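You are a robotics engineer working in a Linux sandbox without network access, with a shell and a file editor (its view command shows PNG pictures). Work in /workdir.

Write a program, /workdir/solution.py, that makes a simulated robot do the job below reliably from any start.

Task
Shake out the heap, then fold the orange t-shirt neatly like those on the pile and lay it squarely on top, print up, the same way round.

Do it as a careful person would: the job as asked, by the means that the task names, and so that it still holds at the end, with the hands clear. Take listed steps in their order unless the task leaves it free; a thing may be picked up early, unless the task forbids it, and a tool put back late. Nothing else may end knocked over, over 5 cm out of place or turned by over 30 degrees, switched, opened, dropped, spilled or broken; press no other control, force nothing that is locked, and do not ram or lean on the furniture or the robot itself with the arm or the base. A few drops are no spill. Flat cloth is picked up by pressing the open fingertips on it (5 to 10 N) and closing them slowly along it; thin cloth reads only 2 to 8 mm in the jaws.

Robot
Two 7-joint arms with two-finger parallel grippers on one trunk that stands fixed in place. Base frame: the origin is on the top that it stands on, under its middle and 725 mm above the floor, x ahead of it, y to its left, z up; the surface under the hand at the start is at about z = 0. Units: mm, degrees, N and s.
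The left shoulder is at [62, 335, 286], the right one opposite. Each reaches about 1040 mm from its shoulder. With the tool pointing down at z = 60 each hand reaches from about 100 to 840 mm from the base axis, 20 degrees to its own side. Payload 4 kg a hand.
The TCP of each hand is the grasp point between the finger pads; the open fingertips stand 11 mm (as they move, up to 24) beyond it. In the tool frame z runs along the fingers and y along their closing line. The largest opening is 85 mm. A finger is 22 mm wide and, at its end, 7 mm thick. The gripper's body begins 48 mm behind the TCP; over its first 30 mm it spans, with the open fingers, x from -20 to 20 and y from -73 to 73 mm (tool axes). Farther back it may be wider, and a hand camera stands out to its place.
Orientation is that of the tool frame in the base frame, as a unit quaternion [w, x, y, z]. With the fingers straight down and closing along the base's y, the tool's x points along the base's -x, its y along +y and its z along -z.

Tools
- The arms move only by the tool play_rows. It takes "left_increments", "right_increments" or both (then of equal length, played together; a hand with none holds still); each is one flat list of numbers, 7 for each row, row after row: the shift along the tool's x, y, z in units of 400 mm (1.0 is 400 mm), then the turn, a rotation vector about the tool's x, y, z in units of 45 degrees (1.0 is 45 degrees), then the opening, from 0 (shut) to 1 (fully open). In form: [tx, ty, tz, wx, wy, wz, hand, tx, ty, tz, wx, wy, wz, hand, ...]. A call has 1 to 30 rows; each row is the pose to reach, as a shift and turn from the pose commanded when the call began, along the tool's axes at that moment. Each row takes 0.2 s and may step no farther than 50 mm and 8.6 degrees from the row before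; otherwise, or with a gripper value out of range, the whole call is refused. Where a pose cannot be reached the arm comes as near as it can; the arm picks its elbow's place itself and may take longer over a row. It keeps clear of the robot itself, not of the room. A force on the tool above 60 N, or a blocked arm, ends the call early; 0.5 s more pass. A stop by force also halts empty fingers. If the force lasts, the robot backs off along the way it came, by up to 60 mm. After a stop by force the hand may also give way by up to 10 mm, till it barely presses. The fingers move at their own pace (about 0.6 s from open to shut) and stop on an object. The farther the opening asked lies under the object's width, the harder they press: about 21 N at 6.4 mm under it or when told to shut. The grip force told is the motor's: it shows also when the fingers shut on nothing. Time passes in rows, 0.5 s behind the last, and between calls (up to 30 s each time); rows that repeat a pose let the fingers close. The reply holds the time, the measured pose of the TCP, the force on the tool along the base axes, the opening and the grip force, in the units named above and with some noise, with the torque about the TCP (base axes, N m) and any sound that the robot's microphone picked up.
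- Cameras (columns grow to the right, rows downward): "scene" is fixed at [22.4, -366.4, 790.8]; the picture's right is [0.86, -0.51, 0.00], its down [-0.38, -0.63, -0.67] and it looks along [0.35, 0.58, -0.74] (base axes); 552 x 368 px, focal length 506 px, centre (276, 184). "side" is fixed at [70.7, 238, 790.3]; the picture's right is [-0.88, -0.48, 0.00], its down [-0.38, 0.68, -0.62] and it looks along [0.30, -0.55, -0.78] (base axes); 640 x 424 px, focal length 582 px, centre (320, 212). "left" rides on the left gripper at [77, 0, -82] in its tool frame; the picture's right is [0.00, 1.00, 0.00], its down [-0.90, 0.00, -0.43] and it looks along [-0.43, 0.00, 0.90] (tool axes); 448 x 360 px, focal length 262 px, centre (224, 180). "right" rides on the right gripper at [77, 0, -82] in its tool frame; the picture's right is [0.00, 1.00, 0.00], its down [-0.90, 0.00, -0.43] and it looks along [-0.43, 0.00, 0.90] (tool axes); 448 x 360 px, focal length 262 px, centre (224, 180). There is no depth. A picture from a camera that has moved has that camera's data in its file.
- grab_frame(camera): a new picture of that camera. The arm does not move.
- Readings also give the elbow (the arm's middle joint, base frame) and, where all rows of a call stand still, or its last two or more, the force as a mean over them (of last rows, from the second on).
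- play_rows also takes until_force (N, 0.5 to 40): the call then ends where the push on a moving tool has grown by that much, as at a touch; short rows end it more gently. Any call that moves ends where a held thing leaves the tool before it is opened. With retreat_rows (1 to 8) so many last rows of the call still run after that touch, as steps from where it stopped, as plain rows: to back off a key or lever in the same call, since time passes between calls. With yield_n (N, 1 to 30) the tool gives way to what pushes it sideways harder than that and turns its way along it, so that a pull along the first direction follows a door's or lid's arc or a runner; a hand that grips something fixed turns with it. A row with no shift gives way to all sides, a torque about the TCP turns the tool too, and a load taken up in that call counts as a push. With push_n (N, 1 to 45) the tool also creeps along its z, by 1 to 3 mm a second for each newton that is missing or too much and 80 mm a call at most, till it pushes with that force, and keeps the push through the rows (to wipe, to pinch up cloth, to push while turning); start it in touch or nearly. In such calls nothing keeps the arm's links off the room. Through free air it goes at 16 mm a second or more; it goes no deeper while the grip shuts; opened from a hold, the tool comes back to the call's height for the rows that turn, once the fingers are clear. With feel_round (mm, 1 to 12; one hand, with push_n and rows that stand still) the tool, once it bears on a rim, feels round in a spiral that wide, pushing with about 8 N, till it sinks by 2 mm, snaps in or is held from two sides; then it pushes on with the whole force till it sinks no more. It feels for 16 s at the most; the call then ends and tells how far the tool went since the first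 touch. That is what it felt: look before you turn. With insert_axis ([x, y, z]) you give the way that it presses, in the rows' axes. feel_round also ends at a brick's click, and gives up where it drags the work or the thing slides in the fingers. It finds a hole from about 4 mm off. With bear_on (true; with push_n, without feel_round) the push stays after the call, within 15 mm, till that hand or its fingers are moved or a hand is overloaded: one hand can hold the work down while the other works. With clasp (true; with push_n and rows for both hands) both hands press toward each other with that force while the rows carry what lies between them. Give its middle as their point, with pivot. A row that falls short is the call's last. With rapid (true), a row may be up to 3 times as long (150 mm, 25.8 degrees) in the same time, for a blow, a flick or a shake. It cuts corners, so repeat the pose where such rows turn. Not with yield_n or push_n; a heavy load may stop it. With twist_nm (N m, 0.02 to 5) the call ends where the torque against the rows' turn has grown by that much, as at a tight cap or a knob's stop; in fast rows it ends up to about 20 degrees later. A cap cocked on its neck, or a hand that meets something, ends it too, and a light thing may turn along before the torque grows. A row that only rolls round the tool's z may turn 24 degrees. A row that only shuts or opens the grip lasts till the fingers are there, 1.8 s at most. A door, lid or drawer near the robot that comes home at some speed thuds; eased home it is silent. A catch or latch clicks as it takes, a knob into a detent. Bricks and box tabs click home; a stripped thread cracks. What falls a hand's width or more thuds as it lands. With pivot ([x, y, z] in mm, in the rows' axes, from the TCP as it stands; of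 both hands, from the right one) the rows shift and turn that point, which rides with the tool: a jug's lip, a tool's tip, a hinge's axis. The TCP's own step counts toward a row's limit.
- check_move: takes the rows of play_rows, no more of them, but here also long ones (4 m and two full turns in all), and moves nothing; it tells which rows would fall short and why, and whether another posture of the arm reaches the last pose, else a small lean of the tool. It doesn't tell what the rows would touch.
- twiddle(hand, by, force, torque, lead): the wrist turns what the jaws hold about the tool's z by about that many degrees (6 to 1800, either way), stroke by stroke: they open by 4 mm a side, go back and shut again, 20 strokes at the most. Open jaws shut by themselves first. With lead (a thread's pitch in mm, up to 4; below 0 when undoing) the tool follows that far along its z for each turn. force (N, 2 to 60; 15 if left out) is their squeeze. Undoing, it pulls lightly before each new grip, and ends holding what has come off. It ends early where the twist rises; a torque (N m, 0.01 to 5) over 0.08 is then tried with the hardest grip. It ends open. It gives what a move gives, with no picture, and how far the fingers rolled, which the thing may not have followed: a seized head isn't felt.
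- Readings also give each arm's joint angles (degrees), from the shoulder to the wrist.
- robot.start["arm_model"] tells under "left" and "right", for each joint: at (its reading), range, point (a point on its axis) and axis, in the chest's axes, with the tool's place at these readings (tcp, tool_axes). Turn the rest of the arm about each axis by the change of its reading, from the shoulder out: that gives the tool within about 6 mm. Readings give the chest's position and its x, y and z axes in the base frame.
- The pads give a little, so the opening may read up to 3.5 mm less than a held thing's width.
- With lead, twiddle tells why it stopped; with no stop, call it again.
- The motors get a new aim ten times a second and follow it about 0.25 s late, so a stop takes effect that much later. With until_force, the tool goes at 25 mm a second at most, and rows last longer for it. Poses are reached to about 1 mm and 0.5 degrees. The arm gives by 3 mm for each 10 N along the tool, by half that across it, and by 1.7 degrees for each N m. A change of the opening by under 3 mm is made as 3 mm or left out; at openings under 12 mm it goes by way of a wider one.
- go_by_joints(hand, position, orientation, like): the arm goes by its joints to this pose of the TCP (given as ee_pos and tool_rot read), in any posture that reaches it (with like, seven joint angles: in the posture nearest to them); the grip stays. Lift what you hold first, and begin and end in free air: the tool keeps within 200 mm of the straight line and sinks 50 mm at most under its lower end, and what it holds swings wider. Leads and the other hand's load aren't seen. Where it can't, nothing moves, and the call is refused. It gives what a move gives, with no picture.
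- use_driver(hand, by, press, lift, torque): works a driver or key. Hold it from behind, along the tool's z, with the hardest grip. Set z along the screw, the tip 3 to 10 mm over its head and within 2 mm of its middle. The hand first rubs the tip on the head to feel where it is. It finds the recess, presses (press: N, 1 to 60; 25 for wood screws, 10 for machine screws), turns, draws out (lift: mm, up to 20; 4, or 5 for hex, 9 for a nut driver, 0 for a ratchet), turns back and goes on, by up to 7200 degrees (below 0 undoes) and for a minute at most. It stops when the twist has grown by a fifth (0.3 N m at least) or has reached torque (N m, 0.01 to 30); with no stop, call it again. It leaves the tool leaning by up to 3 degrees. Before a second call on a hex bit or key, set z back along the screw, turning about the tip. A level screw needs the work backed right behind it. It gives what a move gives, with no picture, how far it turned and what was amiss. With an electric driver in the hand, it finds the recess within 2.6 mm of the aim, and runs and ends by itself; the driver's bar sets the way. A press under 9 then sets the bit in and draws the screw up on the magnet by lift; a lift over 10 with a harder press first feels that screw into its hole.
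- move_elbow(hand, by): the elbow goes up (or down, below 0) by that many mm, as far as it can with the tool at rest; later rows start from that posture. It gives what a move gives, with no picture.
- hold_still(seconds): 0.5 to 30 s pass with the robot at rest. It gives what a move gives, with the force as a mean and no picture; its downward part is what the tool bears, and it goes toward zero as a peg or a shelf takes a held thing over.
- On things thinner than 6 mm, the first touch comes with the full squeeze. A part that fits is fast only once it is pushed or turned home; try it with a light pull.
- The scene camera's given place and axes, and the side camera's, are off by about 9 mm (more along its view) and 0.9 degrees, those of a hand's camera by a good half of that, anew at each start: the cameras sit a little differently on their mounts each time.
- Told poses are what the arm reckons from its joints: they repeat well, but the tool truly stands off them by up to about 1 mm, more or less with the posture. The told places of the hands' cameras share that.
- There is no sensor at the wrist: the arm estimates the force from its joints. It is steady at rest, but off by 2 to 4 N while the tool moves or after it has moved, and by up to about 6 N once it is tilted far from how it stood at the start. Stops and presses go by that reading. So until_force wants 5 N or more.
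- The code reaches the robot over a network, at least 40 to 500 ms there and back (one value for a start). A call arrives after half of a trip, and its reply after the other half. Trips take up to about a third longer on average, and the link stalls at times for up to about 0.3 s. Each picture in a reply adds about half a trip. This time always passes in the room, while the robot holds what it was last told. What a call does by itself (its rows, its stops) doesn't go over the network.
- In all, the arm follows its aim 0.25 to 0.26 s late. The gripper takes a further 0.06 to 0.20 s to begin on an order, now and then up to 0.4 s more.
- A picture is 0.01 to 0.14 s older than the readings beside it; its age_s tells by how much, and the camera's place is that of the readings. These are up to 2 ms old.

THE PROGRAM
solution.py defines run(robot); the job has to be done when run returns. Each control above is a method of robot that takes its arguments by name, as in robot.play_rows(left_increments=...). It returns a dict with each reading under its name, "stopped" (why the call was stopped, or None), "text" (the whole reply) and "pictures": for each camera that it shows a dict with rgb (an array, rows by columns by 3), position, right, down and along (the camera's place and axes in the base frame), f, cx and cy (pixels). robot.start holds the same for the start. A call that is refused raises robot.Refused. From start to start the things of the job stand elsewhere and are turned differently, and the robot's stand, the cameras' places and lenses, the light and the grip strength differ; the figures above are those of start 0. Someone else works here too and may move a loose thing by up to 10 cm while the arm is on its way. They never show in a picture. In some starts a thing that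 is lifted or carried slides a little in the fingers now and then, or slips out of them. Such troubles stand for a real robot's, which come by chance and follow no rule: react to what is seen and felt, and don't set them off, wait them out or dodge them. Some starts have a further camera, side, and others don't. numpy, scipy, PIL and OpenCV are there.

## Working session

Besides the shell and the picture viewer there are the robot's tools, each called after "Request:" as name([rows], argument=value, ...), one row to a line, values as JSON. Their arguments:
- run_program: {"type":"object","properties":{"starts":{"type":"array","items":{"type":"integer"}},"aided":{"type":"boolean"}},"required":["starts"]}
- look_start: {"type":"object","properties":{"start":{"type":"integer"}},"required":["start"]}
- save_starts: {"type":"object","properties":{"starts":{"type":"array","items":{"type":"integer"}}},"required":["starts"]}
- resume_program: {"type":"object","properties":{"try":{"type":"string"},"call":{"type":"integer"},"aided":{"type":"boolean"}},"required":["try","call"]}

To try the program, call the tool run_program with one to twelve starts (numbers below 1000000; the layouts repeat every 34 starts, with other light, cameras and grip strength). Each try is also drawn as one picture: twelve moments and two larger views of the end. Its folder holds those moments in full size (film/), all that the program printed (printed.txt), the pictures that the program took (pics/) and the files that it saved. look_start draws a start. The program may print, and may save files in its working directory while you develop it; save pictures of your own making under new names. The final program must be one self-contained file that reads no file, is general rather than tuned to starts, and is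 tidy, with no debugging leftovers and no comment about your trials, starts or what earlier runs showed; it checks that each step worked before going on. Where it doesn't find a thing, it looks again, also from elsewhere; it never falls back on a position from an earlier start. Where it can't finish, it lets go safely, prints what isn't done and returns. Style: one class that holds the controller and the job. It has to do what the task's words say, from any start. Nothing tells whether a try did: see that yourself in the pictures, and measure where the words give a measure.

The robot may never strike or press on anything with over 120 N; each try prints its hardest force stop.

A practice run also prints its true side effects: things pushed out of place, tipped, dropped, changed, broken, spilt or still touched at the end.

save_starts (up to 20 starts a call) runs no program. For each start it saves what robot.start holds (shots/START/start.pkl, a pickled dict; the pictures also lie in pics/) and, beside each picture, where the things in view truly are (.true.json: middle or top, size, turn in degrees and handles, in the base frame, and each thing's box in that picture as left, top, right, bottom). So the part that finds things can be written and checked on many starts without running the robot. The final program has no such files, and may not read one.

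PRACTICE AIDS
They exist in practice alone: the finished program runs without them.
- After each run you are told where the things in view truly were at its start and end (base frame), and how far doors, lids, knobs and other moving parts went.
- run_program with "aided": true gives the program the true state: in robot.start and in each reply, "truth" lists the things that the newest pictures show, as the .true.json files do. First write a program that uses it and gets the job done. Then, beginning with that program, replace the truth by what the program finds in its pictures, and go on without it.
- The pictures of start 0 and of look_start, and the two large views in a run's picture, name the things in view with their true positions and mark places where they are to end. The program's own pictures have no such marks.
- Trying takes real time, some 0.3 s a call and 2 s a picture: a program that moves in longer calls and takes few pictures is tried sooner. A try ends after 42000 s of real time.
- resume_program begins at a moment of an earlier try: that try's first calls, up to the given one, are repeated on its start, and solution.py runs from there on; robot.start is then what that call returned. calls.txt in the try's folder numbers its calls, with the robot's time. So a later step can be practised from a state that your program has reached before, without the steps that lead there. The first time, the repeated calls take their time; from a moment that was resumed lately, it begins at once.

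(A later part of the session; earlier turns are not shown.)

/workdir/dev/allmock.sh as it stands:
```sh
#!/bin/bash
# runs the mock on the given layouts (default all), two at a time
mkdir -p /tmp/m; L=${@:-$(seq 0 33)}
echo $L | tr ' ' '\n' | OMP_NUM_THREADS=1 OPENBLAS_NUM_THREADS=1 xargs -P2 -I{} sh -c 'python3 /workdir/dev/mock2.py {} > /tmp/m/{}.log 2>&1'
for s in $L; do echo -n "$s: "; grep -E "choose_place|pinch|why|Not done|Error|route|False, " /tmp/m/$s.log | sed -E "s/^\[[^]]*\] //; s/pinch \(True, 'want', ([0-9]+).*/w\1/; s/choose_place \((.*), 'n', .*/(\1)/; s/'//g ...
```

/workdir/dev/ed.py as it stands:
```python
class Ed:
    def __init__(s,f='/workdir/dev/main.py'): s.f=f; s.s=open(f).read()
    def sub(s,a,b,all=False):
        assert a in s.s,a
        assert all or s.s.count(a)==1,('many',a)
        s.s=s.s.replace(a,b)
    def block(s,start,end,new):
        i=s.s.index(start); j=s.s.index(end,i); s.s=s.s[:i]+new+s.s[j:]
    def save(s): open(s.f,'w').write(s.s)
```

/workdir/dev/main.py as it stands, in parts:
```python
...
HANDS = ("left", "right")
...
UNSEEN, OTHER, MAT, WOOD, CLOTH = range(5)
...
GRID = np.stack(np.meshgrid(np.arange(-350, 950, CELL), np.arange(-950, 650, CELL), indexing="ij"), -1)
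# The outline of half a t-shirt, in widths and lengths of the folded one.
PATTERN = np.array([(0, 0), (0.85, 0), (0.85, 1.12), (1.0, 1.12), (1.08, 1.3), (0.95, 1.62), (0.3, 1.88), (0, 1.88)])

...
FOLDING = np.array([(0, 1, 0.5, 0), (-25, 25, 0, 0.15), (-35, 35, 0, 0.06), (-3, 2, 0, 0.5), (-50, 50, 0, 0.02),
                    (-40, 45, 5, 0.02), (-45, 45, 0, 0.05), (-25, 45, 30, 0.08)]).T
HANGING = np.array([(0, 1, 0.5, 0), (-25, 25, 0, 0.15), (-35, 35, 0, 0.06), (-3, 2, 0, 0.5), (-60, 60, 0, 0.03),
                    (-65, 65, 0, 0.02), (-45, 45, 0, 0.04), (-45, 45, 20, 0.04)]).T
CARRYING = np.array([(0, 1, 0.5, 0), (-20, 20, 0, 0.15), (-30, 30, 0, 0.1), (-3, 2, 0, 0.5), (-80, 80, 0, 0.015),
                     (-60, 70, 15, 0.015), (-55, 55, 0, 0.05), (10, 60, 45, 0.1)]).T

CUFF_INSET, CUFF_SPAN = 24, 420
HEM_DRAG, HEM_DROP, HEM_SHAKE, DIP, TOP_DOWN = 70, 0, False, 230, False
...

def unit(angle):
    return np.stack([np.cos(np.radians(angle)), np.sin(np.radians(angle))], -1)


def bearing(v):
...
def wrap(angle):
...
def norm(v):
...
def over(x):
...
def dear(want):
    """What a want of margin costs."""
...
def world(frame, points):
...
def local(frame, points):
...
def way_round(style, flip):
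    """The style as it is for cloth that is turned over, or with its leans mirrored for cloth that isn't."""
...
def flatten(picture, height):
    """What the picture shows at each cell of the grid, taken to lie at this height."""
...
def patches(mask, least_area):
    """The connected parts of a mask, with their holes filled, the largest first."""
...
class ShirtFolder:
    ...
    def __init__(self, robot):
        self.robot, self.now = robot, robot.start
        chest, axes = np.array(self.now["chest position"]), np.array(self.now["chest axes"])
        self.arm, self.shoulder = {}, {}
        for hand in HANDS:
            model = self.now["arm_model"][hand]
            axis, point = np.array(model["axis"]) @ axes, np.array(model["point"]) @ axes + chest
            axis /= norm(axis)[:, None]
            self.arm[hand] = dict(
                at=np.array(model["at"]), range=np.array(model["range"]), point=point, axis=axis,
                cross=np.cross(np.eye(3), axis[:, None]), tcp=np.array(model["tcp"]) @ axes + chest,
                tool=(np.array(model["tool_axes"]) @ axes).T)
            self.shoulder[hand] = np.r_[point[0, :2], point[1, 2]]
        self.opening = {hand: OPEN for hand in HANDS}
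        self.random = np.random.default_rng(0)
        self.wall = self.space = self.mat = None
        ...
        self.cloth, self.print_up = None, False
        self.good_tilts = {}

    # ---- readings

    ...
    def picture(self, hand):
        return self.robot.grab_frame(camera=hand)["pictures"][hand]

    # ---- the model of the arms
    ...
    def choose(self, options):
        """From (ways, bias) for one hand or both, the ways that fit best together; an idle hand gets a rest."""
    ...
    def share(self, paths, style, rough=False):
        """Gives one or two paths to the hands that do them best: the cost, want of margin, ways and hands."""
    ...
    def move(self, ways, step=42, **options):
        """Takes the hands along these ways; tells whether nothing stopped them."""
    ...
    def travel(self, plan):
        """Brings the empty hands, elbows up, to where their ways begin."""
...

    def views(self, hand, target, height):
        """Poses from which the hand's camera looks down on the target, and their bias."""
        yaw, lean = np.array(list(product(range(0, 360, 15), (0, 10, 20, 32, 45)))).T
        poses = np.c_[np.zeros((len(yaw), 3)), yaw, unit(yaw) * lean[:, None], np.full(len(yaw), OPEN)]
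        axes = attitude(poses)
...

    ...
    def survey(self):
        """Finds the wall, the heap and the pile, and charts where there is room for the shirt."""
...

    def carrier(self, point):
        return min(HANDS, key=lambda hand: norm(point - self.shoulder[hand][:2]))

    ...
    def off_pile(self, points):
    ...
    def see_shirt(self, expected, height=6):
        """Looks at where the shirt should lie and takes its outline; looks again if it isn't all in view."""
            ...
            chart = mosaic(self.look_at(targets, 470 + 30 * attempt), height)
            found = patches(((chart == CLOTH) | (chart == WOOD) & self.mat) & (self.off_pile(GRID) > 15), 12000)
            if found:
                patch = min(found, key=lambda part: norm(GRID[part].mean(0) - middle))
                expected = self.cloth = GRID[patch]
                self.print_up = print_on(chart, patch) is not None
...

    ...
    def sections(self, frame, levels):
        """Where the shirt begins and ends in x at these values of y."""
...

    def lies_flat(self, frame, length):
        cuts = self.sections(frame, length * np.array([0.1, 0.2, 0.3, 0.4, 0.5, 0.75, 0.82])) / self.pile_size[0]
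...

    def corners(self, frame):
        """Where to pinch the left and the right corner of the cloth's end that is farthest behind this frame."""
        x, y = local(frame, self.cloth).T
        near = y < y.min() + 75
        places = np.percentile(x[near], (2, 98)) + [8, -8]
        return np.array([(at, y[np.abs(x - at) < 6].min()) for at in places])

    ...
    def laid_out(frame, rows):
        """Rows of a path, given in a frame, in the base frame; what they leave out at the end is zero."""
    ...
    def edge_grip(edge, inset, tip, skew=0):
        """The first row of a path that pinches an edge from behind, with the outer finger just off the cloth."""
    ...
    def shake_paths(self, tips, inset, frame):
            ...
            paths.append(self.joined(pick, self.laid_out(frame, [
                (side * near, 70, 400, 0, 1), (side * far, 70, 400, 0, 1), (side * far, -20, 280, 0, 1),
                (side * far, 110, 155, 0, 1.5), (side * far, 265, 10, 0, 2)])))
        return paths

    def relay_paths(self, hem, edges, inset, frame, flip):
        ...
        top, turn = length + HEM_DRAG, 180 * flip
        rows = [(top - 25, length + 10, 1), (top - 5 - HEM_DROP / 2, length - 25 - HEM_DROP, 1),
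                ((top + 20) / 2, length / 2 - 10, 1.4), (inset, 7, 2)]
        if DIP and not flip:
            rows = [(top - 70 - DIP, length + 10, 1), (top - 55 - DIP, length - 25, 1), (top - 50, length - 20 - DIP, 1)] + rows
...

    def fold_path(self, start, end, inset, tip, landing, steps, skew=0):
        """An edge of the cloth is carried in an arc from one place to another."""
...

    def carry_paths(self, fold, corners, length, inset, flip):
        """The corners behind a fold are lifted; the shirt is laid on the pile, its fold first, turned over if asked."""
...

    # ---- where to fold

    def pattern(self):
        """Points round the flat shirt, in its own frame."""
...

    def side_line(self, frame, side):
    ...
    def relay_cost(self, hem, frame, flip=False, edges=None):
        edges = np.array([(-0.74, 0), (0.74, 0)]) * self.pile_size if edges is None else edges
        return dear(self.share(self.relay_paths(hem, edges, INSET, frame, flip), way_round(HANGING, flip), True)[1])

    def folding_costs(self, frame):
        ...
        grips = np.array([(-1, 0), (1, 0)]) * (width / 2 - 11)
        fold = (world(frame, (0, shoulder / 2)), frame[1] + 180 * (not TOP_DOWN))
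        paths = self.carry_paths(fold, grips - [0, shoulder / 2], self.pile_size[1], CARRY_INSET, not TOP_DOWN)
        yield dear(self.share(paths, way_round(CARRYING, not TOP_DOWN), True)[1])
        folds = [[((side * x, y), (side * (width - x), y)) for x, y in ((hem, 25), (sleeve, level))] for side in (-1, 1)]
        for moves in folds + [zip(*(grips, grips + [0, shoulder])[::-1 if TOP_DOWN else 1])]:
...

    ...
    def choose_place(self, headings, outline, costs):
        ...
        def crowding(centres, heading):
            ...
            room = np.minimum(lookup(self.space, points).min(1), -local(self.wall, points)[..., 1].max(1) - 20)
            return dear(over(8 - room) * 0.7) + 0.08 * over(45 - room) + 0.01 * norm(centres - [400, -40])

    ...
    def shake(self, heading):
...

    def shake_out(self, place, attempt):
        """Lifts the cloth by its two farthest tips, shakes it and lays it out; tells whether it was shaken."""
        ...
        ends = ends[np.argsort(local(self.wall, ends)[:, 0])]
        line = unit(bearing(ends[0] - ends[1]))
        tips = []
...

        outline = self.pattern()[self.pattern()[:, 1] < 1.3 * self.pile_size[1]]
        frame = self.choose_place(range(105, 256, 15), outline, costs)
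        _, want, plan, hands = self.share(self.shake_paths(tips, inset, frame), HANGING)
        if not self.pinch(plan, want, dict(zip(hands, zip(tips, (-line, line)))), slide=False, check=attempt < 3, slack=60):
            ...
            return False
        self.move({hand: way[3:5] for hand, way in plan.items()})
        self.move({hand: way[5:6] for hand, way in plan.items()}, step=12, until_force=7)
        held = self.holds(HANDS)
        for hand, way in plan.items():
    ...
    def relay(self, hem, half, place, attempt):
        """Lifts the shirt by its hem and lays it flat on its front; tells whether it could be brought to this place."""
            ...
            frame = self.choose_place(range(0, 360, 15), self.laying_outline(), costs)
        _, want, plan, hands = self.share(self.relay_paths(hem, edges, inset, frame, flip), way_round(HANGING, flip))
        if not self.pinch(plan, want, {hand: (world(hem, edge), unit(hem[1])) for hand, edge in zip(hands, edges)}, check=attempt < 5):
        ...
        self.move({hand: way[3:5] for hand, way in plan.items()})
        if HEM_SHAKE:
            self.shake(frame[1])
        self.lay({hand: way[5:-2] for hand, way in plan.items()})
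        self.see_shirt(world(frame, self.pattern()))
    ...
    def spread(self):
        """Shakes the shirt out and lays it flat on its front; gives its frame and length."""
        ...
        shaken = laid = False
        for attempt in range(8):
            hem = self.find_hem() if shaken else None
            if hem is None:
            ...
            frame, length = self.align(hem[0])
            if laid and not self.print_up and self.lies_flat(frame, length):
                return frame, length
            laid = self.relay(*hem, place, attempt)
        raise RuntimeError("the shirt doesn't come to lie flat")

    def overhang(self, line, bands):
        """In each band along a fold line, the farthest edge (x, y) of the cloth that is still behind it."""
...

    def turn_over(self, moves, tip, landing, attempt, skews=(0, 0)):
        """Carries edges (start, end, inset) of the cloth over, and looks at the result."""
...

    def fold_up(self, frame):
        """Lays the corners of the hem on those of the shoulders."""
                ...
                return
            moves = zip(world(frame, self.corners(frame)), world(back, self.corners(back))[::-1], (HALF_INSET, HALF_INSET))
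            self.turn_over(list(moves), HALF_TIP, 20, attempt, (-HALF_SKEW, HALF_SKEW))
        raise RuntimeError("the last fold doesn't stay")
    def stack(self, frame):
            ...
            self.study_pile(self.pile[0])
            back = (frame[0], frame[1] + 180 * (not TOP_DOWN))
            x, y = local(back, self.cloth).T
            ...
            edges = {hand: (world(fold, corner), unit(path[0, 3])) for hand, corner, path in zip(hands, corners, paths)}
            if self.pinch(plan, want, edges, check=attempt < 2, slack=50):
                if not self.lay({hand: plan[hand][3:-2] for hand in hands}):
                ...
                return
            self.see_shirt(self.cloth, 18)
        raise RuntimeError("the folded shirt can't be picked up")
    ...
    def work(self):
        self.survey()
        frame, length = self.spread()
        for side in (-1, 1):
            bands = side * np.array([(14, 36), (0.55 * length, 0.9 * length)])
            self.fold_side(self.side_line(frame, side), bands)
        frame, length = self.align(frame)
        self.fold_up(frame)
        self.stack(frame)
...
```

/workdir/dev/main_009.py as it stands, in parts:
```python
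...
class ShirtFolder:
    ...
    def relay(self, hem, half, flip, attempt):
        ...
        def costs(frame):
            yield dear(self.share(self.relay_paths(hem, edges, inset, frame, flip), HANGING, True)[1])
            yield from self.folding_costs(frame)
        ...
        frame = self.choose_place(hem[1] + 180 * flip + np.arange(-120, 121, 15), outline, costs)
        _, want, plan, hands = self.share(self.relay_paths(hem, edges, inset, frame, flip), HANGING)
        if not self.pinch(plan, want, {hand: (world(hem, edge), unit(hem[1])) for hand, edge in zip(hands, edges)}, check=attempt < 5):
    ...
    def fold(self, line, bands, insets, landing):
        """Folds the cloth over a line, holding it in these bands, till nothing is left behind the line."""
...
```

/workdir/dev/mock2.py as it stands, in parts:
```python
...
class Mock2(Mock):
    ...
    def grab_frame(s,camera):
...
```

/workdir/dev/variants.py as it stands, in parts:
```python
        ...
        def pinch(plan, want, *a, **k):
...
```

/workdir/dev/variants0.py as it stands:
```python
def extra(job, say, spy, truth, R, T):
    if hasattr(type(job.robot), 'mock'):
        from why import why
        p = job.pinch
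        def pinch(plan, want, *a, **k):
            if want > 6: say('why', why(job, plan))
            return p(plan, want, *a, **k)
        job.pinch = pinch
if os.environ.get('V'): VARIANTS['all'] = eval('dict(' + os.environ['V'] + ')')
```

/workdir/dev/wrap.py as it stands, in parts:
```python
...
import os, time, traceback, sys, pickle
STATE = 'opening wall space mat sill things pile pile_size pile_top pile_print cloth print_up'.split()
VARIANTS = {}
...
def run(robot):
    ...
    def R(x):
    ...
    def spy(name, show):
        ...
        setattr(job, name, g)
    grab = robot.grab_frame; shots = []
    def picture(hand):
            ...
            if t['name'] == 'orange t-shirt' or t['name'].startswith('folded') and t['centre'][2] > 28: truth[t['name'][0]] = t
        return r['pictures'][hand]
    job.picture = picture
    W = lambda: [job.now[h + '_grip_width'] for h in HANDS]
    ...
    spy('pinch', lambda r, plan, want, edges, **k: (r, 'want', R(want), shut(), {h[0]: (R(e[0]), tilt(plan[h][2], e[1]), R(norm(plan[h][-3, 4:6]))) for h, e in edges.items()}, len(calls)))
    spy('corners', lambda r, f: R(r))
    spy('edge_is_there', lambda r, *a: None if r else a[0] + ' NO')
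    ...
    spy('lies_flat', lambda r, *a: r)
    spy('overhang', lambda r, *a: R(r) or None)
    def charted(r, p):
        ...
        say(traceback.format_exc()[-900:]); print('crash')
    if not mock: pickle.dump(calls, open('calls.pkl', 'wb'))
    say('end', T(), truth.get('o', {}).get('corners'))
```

View /tmp/a.jpg

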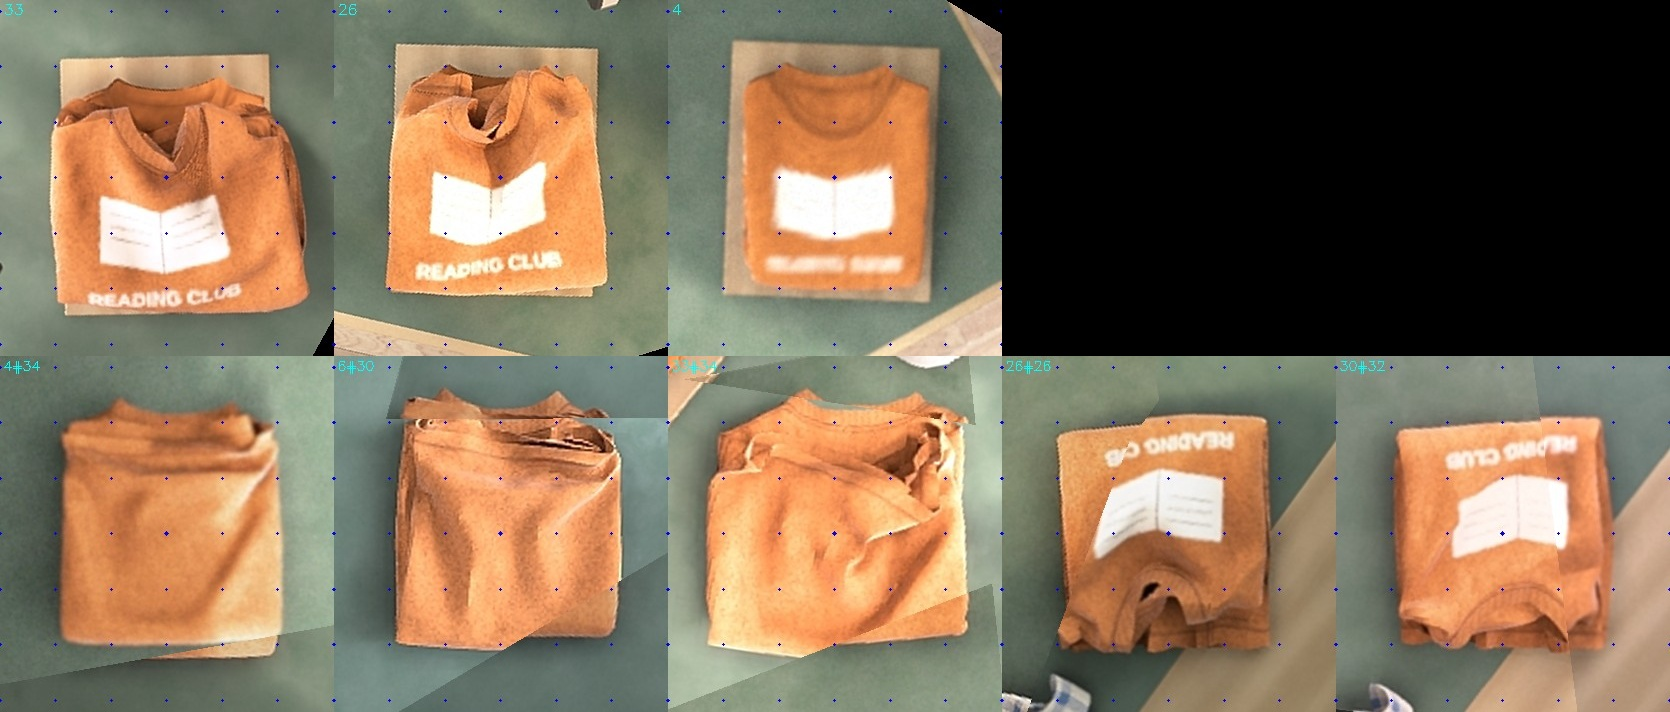

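```bash
cd /workdir; for s in 12 27 31 10; do echo "== $s"; grep -E "pinch|choose_place|NO|LOST|play|lies_flat|align" runs/012_start$s/log.txt | sed -E "s/^\[ *[0-9]+ +([0-9]+)[^]]*\]/\1/; s/'//g; s/, /,/g" | cut -c1-150 | head -12; done;  for s in 8 9; do echo "== $s"; grep -E "pinch|choose_place|NO|LOST|play|lies_flat|align|overh" runs/012_start$s/log.txt | sed -E "s/^\[ *[0-9]+ +([0-9]+)[^]]*\]/\1/; s/'//g; s/, /,/g" | cut -c1-150; done; python3 dev/pick.py /tmp/a.jpg 5 520 560 1.5 012 12#10,14 27#10,14 10#14 31#14 8#14 9#14 26#14 17#14
```

```text
== 12
13 choose_place ([275,-54],173,room,23,[0,1,0,0,0],n,0)
47 choose_place ([400,-45],135,room,56,[0,0],n,0)
70 pinch (True,want,0,[(3.1,27),(4.7,26)],{l: ([347,7],l-0p0,11),r: ([566,-124],l-2p0,17)},11)
95 align [[[498,-167],131],287]
112 pinch (True,want,0,[(4.3,26),(2.8,29)],{r: ([405,-260],l-3p0,11),l: ([587,-53],l-3p0,19)},23)
134 align [[[553,-87],172],404]
134 lies_flat False
150 pinch (True,want,0,[(4.0,26),(2.5,28)],{r: ([531,-237],l-3p0,4),l: ([575,42],l-3p0,19)},34)
172 align [[[552,-85],170],403]
172 lies_flat False
187 pinch (True,want,0,[(2.5,28),(2.5,26)],{r: ([541,-233],l-3p0,8),l: ([577,52],l-3p0,19)},45)
209 align [[[550,-82],171],408]
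== 27
15 choose_place ([250,-30],173,room,45,[0,0,0,0,0],n,0)
33 choose_place ([400,-45],225,room,51,[0,0],n,0)
56 pinch (True,want,0,[(2.7,27),(7.3,27)],{l: ([290,-84],l-1p0,21),r: ([543,-79],l0p0,4)},12)
77 align [[[528,47],220],295]
97 pinch (True,want,0,[(4.3,28),(4.1,26)],{r: ([628,-45],l-3p1,5),l: ([419,143],l-3p0,22)},24)
114 align [[[522,-53],175],408]
114 lies_flat False
127 pinch (True,want,0,[(5.9,27),(4.1,27)],{r: ([513,-206],l-3p0,14),l: ([519,85],l-3p0,20)},34)
145 align [[[523,-40],178],385]
145 lies_flat False
160 pinch (True,want,0,[(4.1,27),(4.1,27)],{r: ([509,-206],l-3p0,13),l: ([522,95],l-3p0,18)},44)
178 align [[[530,-41],178],381]
== 31
14 choose_place ([250,-135],214,room,35,[0,0,0,1,0],n,0)
37 choose_place ([400,-45],135,room,58,[0,0],n,0)
60 pinch (True,want,0,[(4.3,27),(5.9,27)],{l: ([269,-20],l-0p0,9),r: ([503,-105],l-9p0,17)},11)
85 align [[[559,-114],157],392]
101 pinch (True,want,0,[(2.3,26),(3.2,26)],{r: ([424,-221],l-3p0,20),l: ([609,-33],l-3p0,13)},23)
121 align [[[480,9],211],414]
121 lies_flat False
134 pinch (True,want,0,[(2.3,28),(3.2,27)],{r: ([555,-96],l-3p0,20),l: ([399,131],l-3p1,14)},32)
155 align [[[478,6],211],413]
155 lies_flat False
169 pinch (True,want,0,[(2.0,27),(2.9,28)],{r: ([554,-99],l-3p0,20),l: ([397,128],l-3p0,13)},42)
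191 align [[[484,8],210],416]
== 10
17 choose_place ([221,15],176,room,10,[0,0,0,2,0],n,0)
53 choose_place ([310,15],180,room,45,[0,0],n,0)
76 pinch (True,want,0,[(3.0,27),(4.9,27)],{l: ([269,87],l3p0,37),r: ([518,53],l-1p0,22)},14)
99 align [[[468,-14],174],303]
116 pinch (True,want,0,[(3.0,26),(3.4,26)],{r: ([452,-150],l-3p0,11),l: ([463,132],l-3p0,3)},25)
136 align [[[513,-9],177],429]
136 lies_flat False
151 pinch (False,want,0,[(3.0,27),(0.0,28)],{r: ([503,-163],l-3p0,14),l: ([526,124],l-3p1,11)},36)
155 align [[[507,-7],177],419]
172 pinch (False,want,0,[(0.8,27),(0.0,29)],{r: ([482,-160],l-3p0,13),l: ([521,127],l-3p0,6)},42)
175 align [[[501,-14],173],413]
190 pinch (True,want,0,[(2.3,29),(1.5,29)],{r: ([463,-162],l-3p0,13),l: ([519,121],l-3p0,6)},47)
== 8
12 choose_place ([217,-82],161,room,41,[2,0,0,2,1],n,0)
45 choose_place ([340,-90],150,room,47,[1,0],n,0)
69 pinch (True,want,0,[(6.5,29),(4.9,27)],{l: ([251,-60],l8p0,27),r: ([479,-147],l-10p0,29)},11)
91 align [[[471,-151],156],320]
106 pinch (True,want,0,[(3.0,27),(3.0,26)],{r: ([390,-279],l-3p8,20),l: ([533,-35],l-3p5,18)},21)
130 align [[[476,-172],164],441]
130 lies_flat True
130 overhang {0: [-25,-69],1: [-339,-135]}
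== 9
13 choose_place ([209,-91],167,room,5,[0,0,0,3,2],n,0)
49 choose_place ([310,-90],165,room,63,[0,2],n,0)
98 pinch (True,want,5,[(4.0,28),(7.2,30)],{r: ([262,-142],l6p1,32),l: ([516,-97],l-16p0,25)},14)
133 align [[[456,-94],174],310]
149 pinch (True,want,0,[(2.3,29),(3.2,28)],{r: ([424,-237],l-3p27,19),l: ([480,35],l-3p4,9)},28)
171 align [[[477,-148],171],432]
171 lies_flat True
171 overhang {0: [-26,-72],1: [-343,-136]}
193 play ["left hand out of reach,approached as far as the arm can: row 1 (row 1: the arm would meet the robots body; short by 21.0 mm and 0.0 degrees
194 play ["left hand out of reach,approached as far as the arm can: row 1 (row 1: the arm would meet the robots body; short by 36.0 mm and 0.0 degrees
202 play [left hand out of reach,approached as far as the arm can: row 4 (row 4: joint 4,6 at its end (1 is at the shoulder); short by 25.0 mm and 1.0
202 pinch (False,want,26,[(0.0,112),(0.0,76)],{r: ([427,-309],l-3p1,30),l: ([104,-326],l-3p35,22)},41)
212 overhang {0: [-27,-71],1: [-340,-136]}
234 play [left hand out of reach,approached as far as the arm can: row 1 (row 1: the arm is stretched; short by 19.0 mm and 1.0 degrees)]
238 play [left hand out of reach,approached as far as the arm can: row 2 (row 2: joint 4 at its end (1 is at the shoulder); short by 34.0 mm and 1.0 d
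239 play ["left hand out of reach,approached as far as the arm can: row 2 (row 2: the arm would meet the robots body; short by 25.0 mm and 0.0 degrees
247 pinch (False,want,22,[(0.0,68),(0.0,51)],{r: ([426,-308],l-3p3,30),l: ([107,-325],l-3p35,19)},53)
262 overhang {0: [-26,-70],1: [-340,-136]}
284 play ["left hand out of reach,approached as far as the arm can: row 1 (row 1: the arm would meet the robots body; short by 22.0 mm and 0.0 degrees
289 pinch (False,want,23,[(0.0,62),(0.0,49)],{r: ([427,-306],l-3p4,30),l: ([107,-325],l-1p31,30)},65)
303 overhang {0: [-26,-70],1: [-337,-135]}
325 play ["left hand out of reach,approached as far as the arm can: row 1 (row 1: the arm would meet the robots body; short by 15.0 mm and 0.0 degrees
330 pinch (False,want,20,[(0.0,58),(0.0,50)],{r: ([427,-306],l-3p1,30),l: ([110,-325],l-1p31,30)},78)
339 overhang {0: [-26,-70],1: [-337,-133]}
```

View /tmp/a.jpg

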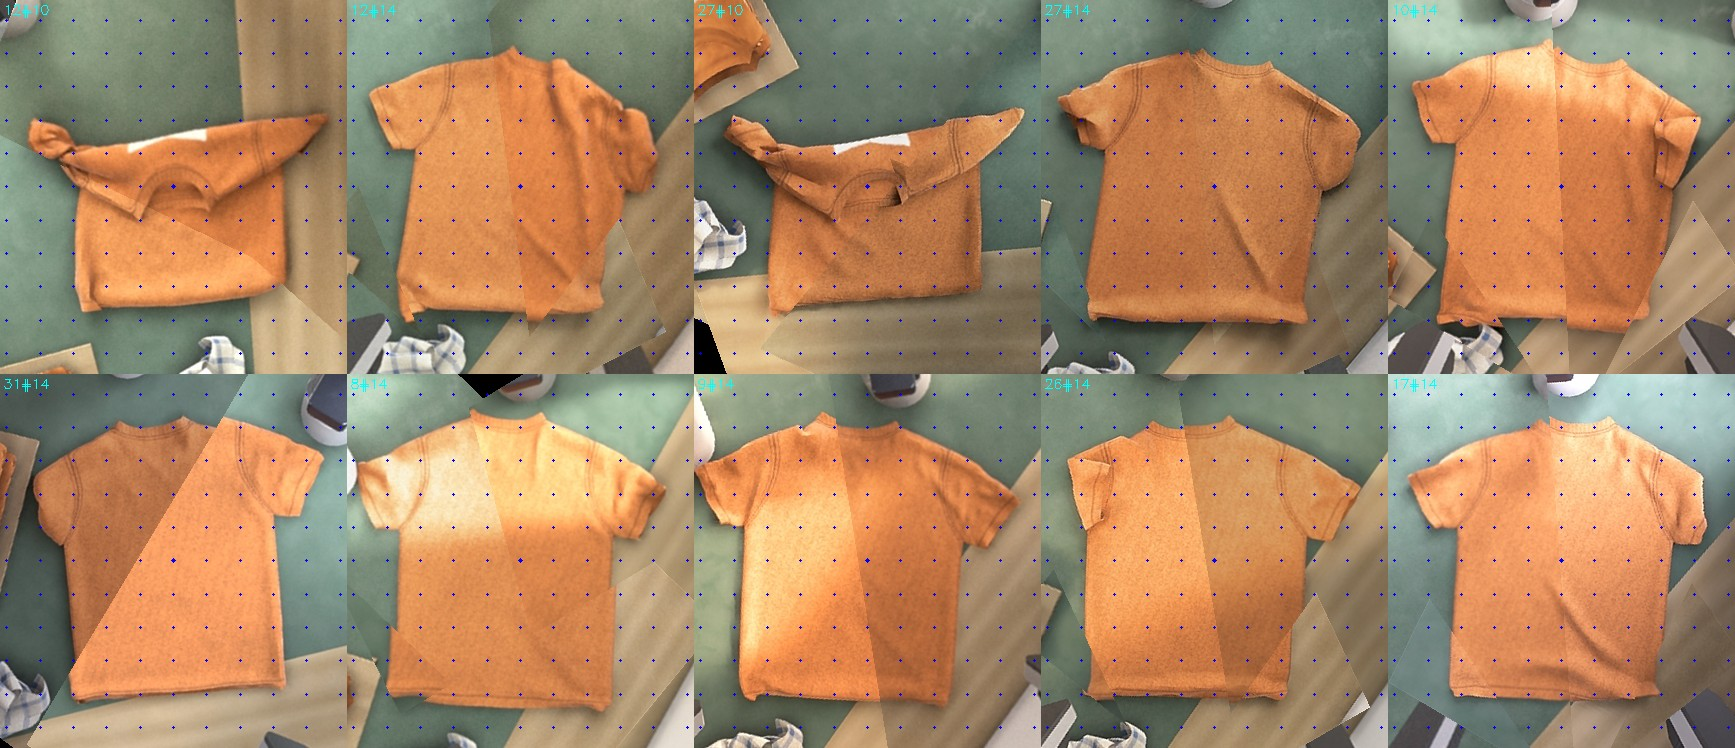

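```bash
cd /workdir; python3 - <<'E'
import sys; sys.path.insert(0,'dev')
from ed import Ed
e=Ed()
e.sub("PATTERN = np.array([(0, 0), (0.85, 0), (0.85, 1.12), (1.0, 1.12), (1.08, 1.3), (0.95, 1.62), (0.3, 1.88), (0, 1.88)])",
      "PATTERN = np.array([(0, 0), (0.85, 0), (0.85, 1.12), (1.05, 1.12), (1.2, 1.42), (0.8, 1.7), (0.3, 1.88), (0, 1.88)])")
e.block("CUFF_INSET, CUFF_SPAN =","\n\ndef unit",'''CUFF_INSET, CUFF_SPAN, CUFF_DRAG = 24, 420, 50
HEM_DRAG, DIP, TOP_DOWN, BY_FOLD = 55, 290, False, True
INSET, SLEEVE_INSET, FOLD_LIFT, OVERSHOOT, EDGE_TIP, PRESS = 26, 26, 0.7, 10, 3, 7
HALF_INSET, HALF_TIP, HALF_SKEW, HALF_SHORT = 32, 9, 0, 0
CARRY_INSET, CARRY_TIP, CARRY_SKEW, CARRY_DRAG, CARRY_LANDING, CARRY_TAUT, CARRY_IN = 30, 10, 0, 45, 18, 3, 4
''')
e.sub("        self.good_tilts = {}\n","        self.good_tilts = {}\n        self.squint = {hand: np.zeros(2) for hand in HANDS}\n")
e.sub('''        return self.robot.grab_frame(camera=hand)["pictures"][hand]
''','''        picture = self.robot.grab_frame(camera=hand)["pictures"][hand]
        return dict(picture, cx=picture["cx"] + self.squint[hand][0], cy=picture["cy"] + self.squint[hand][1])
''')
e.sub('''    def views(self, hand, target, height):
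        """Poses from which the hand's camera looks down on the target, and their bias."""
        yaw, lean = np.array(list(product(range(0, 360, 15), (0, 10, 20, 32, 45)))).T
''','''    def views(self, hand, target, height, leans=(0, 10, 20, 32, 45)):
        """Poses from which the hand's camera looks down on the target, and their bias."""
        yaw, lean = np.array(list(product(range(0, 360, 15), leans))).T
''')
e.sub('''    def carrier(self, point):''','''    def calibrate(self, hand):
        """Finds how far the hand's camera squints: seen from one spot, turned about, the heap must stay in its place."""
        for height in (450, 400, 480):
            middle = self.cloth.mean(0)
            poses, bias = self.views(hand, np.r_[middle, 0], height, [19])
            ways = np.concatenate([np.concatenate([np.roll(poses, -k * sense, 0) for k in range(0, 11, 2)], 1) for sense in (-1, 1)])
            ways[..., 3] = np.unwrap(ways[..., 3], period=360)
            plan = self.choose({hand: (ways, np.tile(bias, 2))})
            self.travel(plan)
            pictures = [self.picture(hand)]
            self.move({hand: plan[hand][1:]})
            pictures.append(self.picture(hand))
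            seen = [self.nearest_cloth(flatten(picture, 15) == CLOTH, middle) for picture in pictures]
            if any(patch is None for patch in seen):
                continue
            self.cloth = GRID[seen[1]]
            effects = [np.array([p["right"][:2], p["down"][:2]]).T * (p["position"][2] - 15) / p["f"] for p in pictures]
            squint = np.linalg.lstsq(effects[1] - effects[0], self.cloth.mean(0) - GRID[seen[0]].mean(0), rcond=0.1)[0]
            if norm(squint) < 13 and abs(seen[0].sum() / seen[1].sum() - 1) < 0.07:
                self.squint[hand] += squint
                return

    def nearest_cloth(self, mask, near):
        found = patches(mask & (self.off_pile(GRID) > 15), 12000)
        return min(found, key=lambda patch: norm(GRID[patch].mean(0) - near), default=None)

    def carrier(self, point):''')
e.sub('''            found = patches(((chart == CLOTH) | (chart == WOOD) & self.mat) & (self.off_pile(GRID) > 15), 12000)
            if found:
                patch = min(found, key=lambda part: norm(GRID[part].mean(0) - middle))
''','''            patch = self.nearest_cloth((chart == CLOTH) | (chart == WOOD) & self.mat, middle)
            if patch is not None:
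''')
e.block("    def lies_flat","    def corners",'''    def collar_shows(self, frame, length):
        return np.ptp(self.sections(frame, [length - 12])) < self.pile_size[0]

    def lies_flat(self, frame, length):
        """Tells whether the shirt has its full length and width, and a straight hem."""
        cuts = self.sections(frame, length * np.array([0.1, 0.2, 0.3, 0.4, 0.5, 0.75, 0.82])) / self.pile_size[0]
        x, y = local(frame, self.cloth).T
        hem = [y[np.abs(x - at) < 8].min(initial=100) for at in self.pile_size[0] * np.linspace(-0.7, 0.7, 7)]
        wide = np.abs(cuts).min() > 0.74 and np.abs(cuts[:5]).max() < 0.95
        return wide and length > 1.81 * self.pile_size[1] and np.ptp(hem) < 24

''')
e.sub('''    def corners(self, frame):
        """Where to pinch the left and the right corner of the cloth's end that is farthest behind this frame."""''','''    def corners(self, frame, margin=8):
        """Where to pinch the left and the right corner of the cloth's end that is farthest behind this frame."""''')
e.sub("(2, 98)) + [8, -8]","(2, 98)) + [margin, -margin]")
e.sub('''                (side * near, 70, 400, 0, 1), (side * far, 70, 400, 0, 1), (side * far, -20, 280, 0, 1),
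                (side * far, 110, 155, 0, 1.5), (side * far, 265, 10, 0, 2)])))''','''                (side * near, 70, 400, 0, 1), (side * far, 70, 400, 0, 1), (side * far, -20 - CUFF_DRAG, 285, 0, 1),
                (side * far, 115 - CUFF_DRAG / 2, 165, 0, 1.5), (side * far, 275, 10, 0, 2)])))''')
e.sub('''        rows = [(top - 25, length + 10, 1), (top - 5 - HEM_DROP / 2, length - 25 - HEM_DROP, 1),
                ((top + 20) / 2, length / 2 - 10, 1.4), (inset, 7, 2)]
        if DIP and not flip:''','''        rows = [(top - 25, length + 10, 1), (top - 5, length - 25, 1), ((top + 20) / 2, length / 2 - 10, 1.4), (inset, 7, 2)]
        if not flip:''')
e.block("    def carry_paths","    # ---- where to fold",'''    def carry_paths(self, end, corners, length, inset):
        """The corners at one end of the folded shirt are lifted; it is laid on the pile, its other end first."""
        flip = not TOP_DOWN
        way, hang = -1 if flip else 1, length - inset / 2
        heading = self.pile[1] + 180 * (not BY_FOLD)
        goal = (world((self.pile[0], heading), (0, -length / 2)), end[1] + wrap(heading + 180 * flip - end[1]))
        top = length + CARRY_DRAG
        pivot = self.shoulder[self.carrier(self.pile[0])][:2]
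        a, b = world(end, (0, (0.8 if flip else 0.6) * hang)) - pivot, world(goal, (0, way * top)) - pivot
        frames = [(pivot + (norm(a) + t * (norm(b) - norm(a))) * unit(bearing(a) + t * wrap(bearing(b) - bearing(a))),
                   end[1] + t * (goal[1] - end[1])) for t in (0, 0.25, 0.5, 0.75)]
        paths = []
        for corner, side in zip(corners, (-1, 1)):
            skew, high = side * CARRY_SKEW, hang + self.pile_top + 25
            x = corner[0] - inset * np.sin(np.radians(skew)) + side * CARRY_TAUT
            pick = self.laid_out(end, [self.edge_grip(corner, inset, CARRY_TIP, skew), (x, 0.3 * hang, 0.5 * hang, skew, 0.25)])
            swing = [self.laid_out(frame, [(x, 0, high, skew * (1 - flip * k / 4), 0.6 + 0.1 * k)]) for k, frame in enumerate(frames)]
            lay = self.laid_out(goal, [(x, way * y, z + self.pile_top, way * skew * (stage - 1), stage) for y, z, stage in (
                (top, hang + 10, 1), (top - 10, hang - 12, 1), (0.55 * top, 0.6 * hang, 1.4), (0.22 * length, 0.28 * hang, 1.85),
                (inset / 2, CARRY_LANDING, 2))])
            paths.append(np.concatenate([pick, *swing, lay]))
        return paths

''')
e.sub("frame, flip), way_round(HANGING, flip), True)[1])","frame, flip), HANGING, True)[1])")
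e.sub("frame, flip), way_round(HANGING, flip))","frame, flip), HANGING)")
e.block("        fold = (world(frame, (0, shoulder / 2))","        folds = [[",'''        level_held = shoulder / 2 if BY_FOLD else 0 if TOP_DOWN else shoulder
        end = (world(frame, (0, level_held)), frame[1] + 180 * (BY_FOLD == TOP_DOWN))
        yield dear(self.share(self.carry_paths(end, grips, self.pile_size[1], CARRY_INSET), way_round(CARRYING, not TOP_DOWN), True)[1])
''')
e.sub('''        if HEM_SHAKE:
            self.shake(frame[1])
''','')
e.sub('''        self.move({hand: way[3:5] for hand, way in plan.items()})
        self.lay({hand: way[5:-2] for hand, way in plan.items()})
''','''        self.lay({hand: way[3:-2] for hand, way in plan.items()})
''')
e.block("    def shake_out","        line = unit(",'''    def shake_out(self, place, attempt, frame=None):
        """Lifts the cloth by its sleeves (if it has no frame, its farthest tips), shakes it and lays it out."""
        rim = cv2.convexHull(self.cloth.astype(np.float32))[:, 0].astype(float)
        if frame is None:
            ends = rim[list(np.unravel_index(norm(rim[:, None] - rim).argmax(), (len(rim),) * 2))]
        else:
            ends = rim[(local(frame, rim) @ [[-1, 1], [0.1, 0.1]]).argmax(0)]
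        ends = ends[np.argsort(local(self.wall, ends)[:, 0])]
''')
e.sub('''        outline = self.pattern()[self.pattern()[:, 1] < 1.3 * self.pile_size[1]]
''','''        outline = self.pattern()[self.pattern()[:, 1] < 1.3 * self.pile_size[1]]
        outline[outline[:, 1] == 0, 1] -= CUFF_DRAG / 2
''')
e.block("            if laid and not self.print_up and self.lies_flat","        raise RuntimeError(\"the shirt doesn't come",'''            if laid and not self.print_up and self.collar_shows(frame, length):
                if self.lies_flat(frame, length):
                    return frame, length
                self.shake_out(place, attempt, frame)
                laid = False
            else:
                laid = self.relay(*hem, place, attempt)
''')
e.sub("for attempt in range(8):\n            hem","for attempt in range(9):\n            hem")
e.block("    def turn_over","    def fold_up",'''    def turn_over(self, choices, tip, landing, attempt, skews=(0, 0)):
        """Carries edges of the cloth over by the first choice of moves (start, end, inset) that is within reach."""
        best = (np.inf,)
        for moves in choices:
            paths = [self.fold_path(start, end, inset + 4 * attempt, tip, landing, 6, skew) for (start, end, inset), skew in zip(moves, skews)]
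            best = min(best, (*self.share(paths, FOLDING)[1:], moves, paths), key=lambda item: item[0])
            if best[0] < 10:
                break
        want, plan, hands, moves, paths = best
        edges = {hand: (move[0], unit(path[0, 3])) for hand, move, path in zip(hands, moves, paths)}
        if self.pinch(plan, want, edges, check=attempt < 2):
            self.lay({hand: plan[hand][3:-2] for hand in hands})
        self.see_shirt(self.cloth, 0.6 * landing)

    def fold_side(self, frame, length, side):
        """Folds one side in, held at the hem and the sleeve, till nothing is left beyond the fold."""
        line = self.side_line(frame, side)
        bands = [side * np.array([(low, low + 22), (0.55 * length, high * length)]) for low, high in ((14, 0.9), (14, 0.72), (40, 0.66))]
        for attempt in range(4):
            if not self.overhang(line, bands[0]):
                return
            choices = [[(*world(line, [(x, y), (x, -y)]), (INSET, SLEEVE_INSET)[k]) for k, (x, y) in self.overhang(line, band).items()]
                       for band in bands]
            self.turn_over(filter(None, choices), EDGE_TIP, 10, attempt)
        if self.overhang(line, bands[0]):
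            raise RuntimeError("a fold doesn't stay")

''')
e.sub('''            moves = zip(world(frame, self.corners(frame)), world(back, self.corners(back))[::-1], (HALF_INSET, HALF_INSET))
            self.turn_over(list(moves), HALF_TIP''','''            moves = zip(world(frame, self.corners(frame)), world(back, self.corners(back) + [0, HALF_SHORT])[::-1], (HALF_INSET, HALF_INSET))
            self.turn_over([list(moves)], HALF_TIP''')
e.block("            back = (frame[0], frame[1] + 180 * (not TOP_DOWN))","            if self.pinch(plan, want, edges, check=attempt < 2, slack=50)",'''            end = (frame[0], frame[1] + 180 * (BY_FOLD == TOP_DOWN))
            x, y = local(end, self.cloth).T
            end = (world(end, (np.percentile(x, (3, 97)).mean(), np.percentile(y, 1))), end[1])
            corners = self.corners(end, 8 + CARRY_IN)
            paths = self.carry_paths(end, corners, np.ptp(np.percentile(y, (1, 99.8))), CARRY_INSET + 4 * attempt)
            _, want, plan, hands = self.share(paths, way_round(CARRYING, not TOP_DOWN))
            edges = {hand: (world(end, corner), unit(path[0, 3])) for hand, corner, path in zip(hands, corners, paths)}
''')
e.sub("self.see_shirt(self.cloth, 18)","self.see_shirt(self.cloth, 12)")
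e.sub('''        self.survey()
        frame, length = self.spread()
        for side in (-1, 1):
            bands = side * np.array([(14, 36), (0.55 * length, 0.9 * length)])
            self.fold_side(self.side_line(frame, side), bands)
''','''        self.survey()
        for hand in HANDS:
            self.calibrate(hand)
        frame, length = self.spread()
        for side in (-1, 1):
            self.fold_side(frame, length, side)
''')
e.sub("return dear(over(8 - room) * 0.7) + 0.08 * over(45 - room)","return dear(over(12 - room) * 0.7) + 0.12 * over(45 - room)")
e.save()
e=Ed('/workdir/dev/wrap.py')
e.sub("cloth print_up'","cloth print_up squint'")
e.sub("        return r['pictures'][hand]\n","        p = r['pictures'][hand]; squints.append(job.squint[hand].tolist())\n        return dict(p, cx=p['cx'] + job.squint[hand][0], cy=p['cy'] + job.squint[hand][1])\n")
e.sub("shots = []","shots = []; squints = []")
e.sub("spy('corners', lambda r, f: R(r))","spy('corners', lambda r, *a: R(r))\n    spy('calibrate', lambda r, h: (h, np.round(job.squint[h], 1).tolist()))\n    spy('collar_shows', lambda r, *a: None if r else 'no')")
e.sub("spy('overhang', lambda r, *a: R(r) or None)","spy('fold_side', lambda r, *a: 'done')")
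e.sub("    if not mock: pickle.dump(calls","    if not mock: pickle.dump(squints, open('squints.pkl', 'wb')); pickle.dump(calls")
e.save()
E
cat dev/mos.py | head -32; cp dev/variants0.py dev/variants.py; cat dev/main.py dev/wrap.py > solution.py; timeout 500 dev/allmock.sh 26 4 8 0; grep calib /tmp/m/{26,4,8,0}.log
```

```text
# mos.py out cols cx cy heading W H res z  run:idx ...   (idx-th left/right pair of a run) ; up = heading
import sys,json,glob,cv2,numpy as np,os
def load(f):
    p=json.load(open(f.replace('.png','.json'))); p['rgb']=cv2.imread(f)[...,::-1].copy(); return p
def ortho(ps,c,heading,W,H,res,z):
    e=np.array([np.cos(np.radians(heading)),np.sin(np.radians(heading))]); r=np.array([e[1],-e[0]])
    Y,X=np.meshgrid(np.arange(H/2,-H/2,-res),np.arange(-W/2,W/2,res),indexing='ij')
    Q=np.dstack([c[0]+X*r[0]+Y*e[0],c[1]+X*r[1]+Y*e[1],np.full(X.shape,z)]); out=np.zeros(X.shape+(3,),np.uint8); best=np.full(X.shape,-1e9)
    for p in ps:
        P=Q-p['position']; w=P@p['along']; u=P@p['right']/w*p['f']+p['cx']-.5; v=P@p['down']/w*p['f']+p['cy']-.5
        im=cv2.remap(p['rgb'],u.astype('f4'),v.astype('f4'),cv2.INTER_CUBIC); h,wd=p['rgb'].shape[:2]
        ok=(w>0)&(u>0)&(u<wd-1)&(v>0)&(v<h-1); sc=np.where(ok,-np.linalg.norm(P[...,:2],axis=-1)-1000*((v>205)&(wd<500)),-1e9)
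        m=sc>best; out[m]=im[m]; best[m]=sc[m]
    for y in range(-int(H/2)//50*50,int(H/2)+1,50):
        for x in range(-int(W/2)//50*50,int(W/2)+1,50): cv2.circle(out,(int((x+W/2)/res),int((H/2-y)/res)),2 if x==0 and y==0 else 1,(0,0,255),-1)
    return out
def looks(run):
    fs=sorted(glob.glob(f'/workdir/runs/{run}/pics/*_left.png')+glob.glob(f'/workdir/runs/{run}/pics/*_right.png')); G=[]; last=-9
    for f in fs:
        k=int(os.path.basename(f)[:3])
        if k==0: continue
        if k>last+1: G.append([])
        G[-1].append(f); last=k
    return G
if __name__=='__main__':
    out,cols=sys.argv[1],int(sys.argv[2]); cx,cy,hd,W,H,res,z=map(float,sys.argv[3:10]); ims=[]
    for a in sys.argv[10:]:
        run,ks=a.split(':'); run=run.replace('s','_start')
        for k in ks.split(','):
            G=looks(run); im=ortho([load(f) for f in G[int(k)]] if int(k)<len(G) else [],(cx,cy),hd,W,H,res,z); cv2.putText(im,f'{run[4:]}:{k}',(3,14),0,.45,(0,255,255),1); ims.append(im)
    while len(ims)%cols: ims.append(np.zeros_like(ims[0]))
    cv2.imwrite(out,np.vstack([np.hstack(ims[i:i+cols]) for i in range(0,len(ims),cols)])[...,::-1],[cv2.IMWRITE_JPEG_QUALITY,88])
/tmp/m/26.log:[   1  24.9] calibrate ('left', [0.1, -0.1])
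/tmp/m/26.log:[   2  38.5] calibrate ('right', [-0.0, -0.1])
/tmp/m/4.log:[   2  33.6] calibrate ('left', [0.0, -0.1])
/tmp/m/4.log:[   2  46.6] calibrate ('right', [-0.0, -0.0])
/tmp/m/8.log:[   1  21.8] calibrate ('left', [-0.0, -0.1])
/tmp/m/8.log:[   1  33.5] calibrate ('right', [-0.0, -0.1])
/tmp/m/0.log:[   1  23.4] calibrate ('left', [-0.1, -0.0])
/tmp/m/0.log:[   1  35.1] calibrate ('right', [-0.0, -0.0])
```

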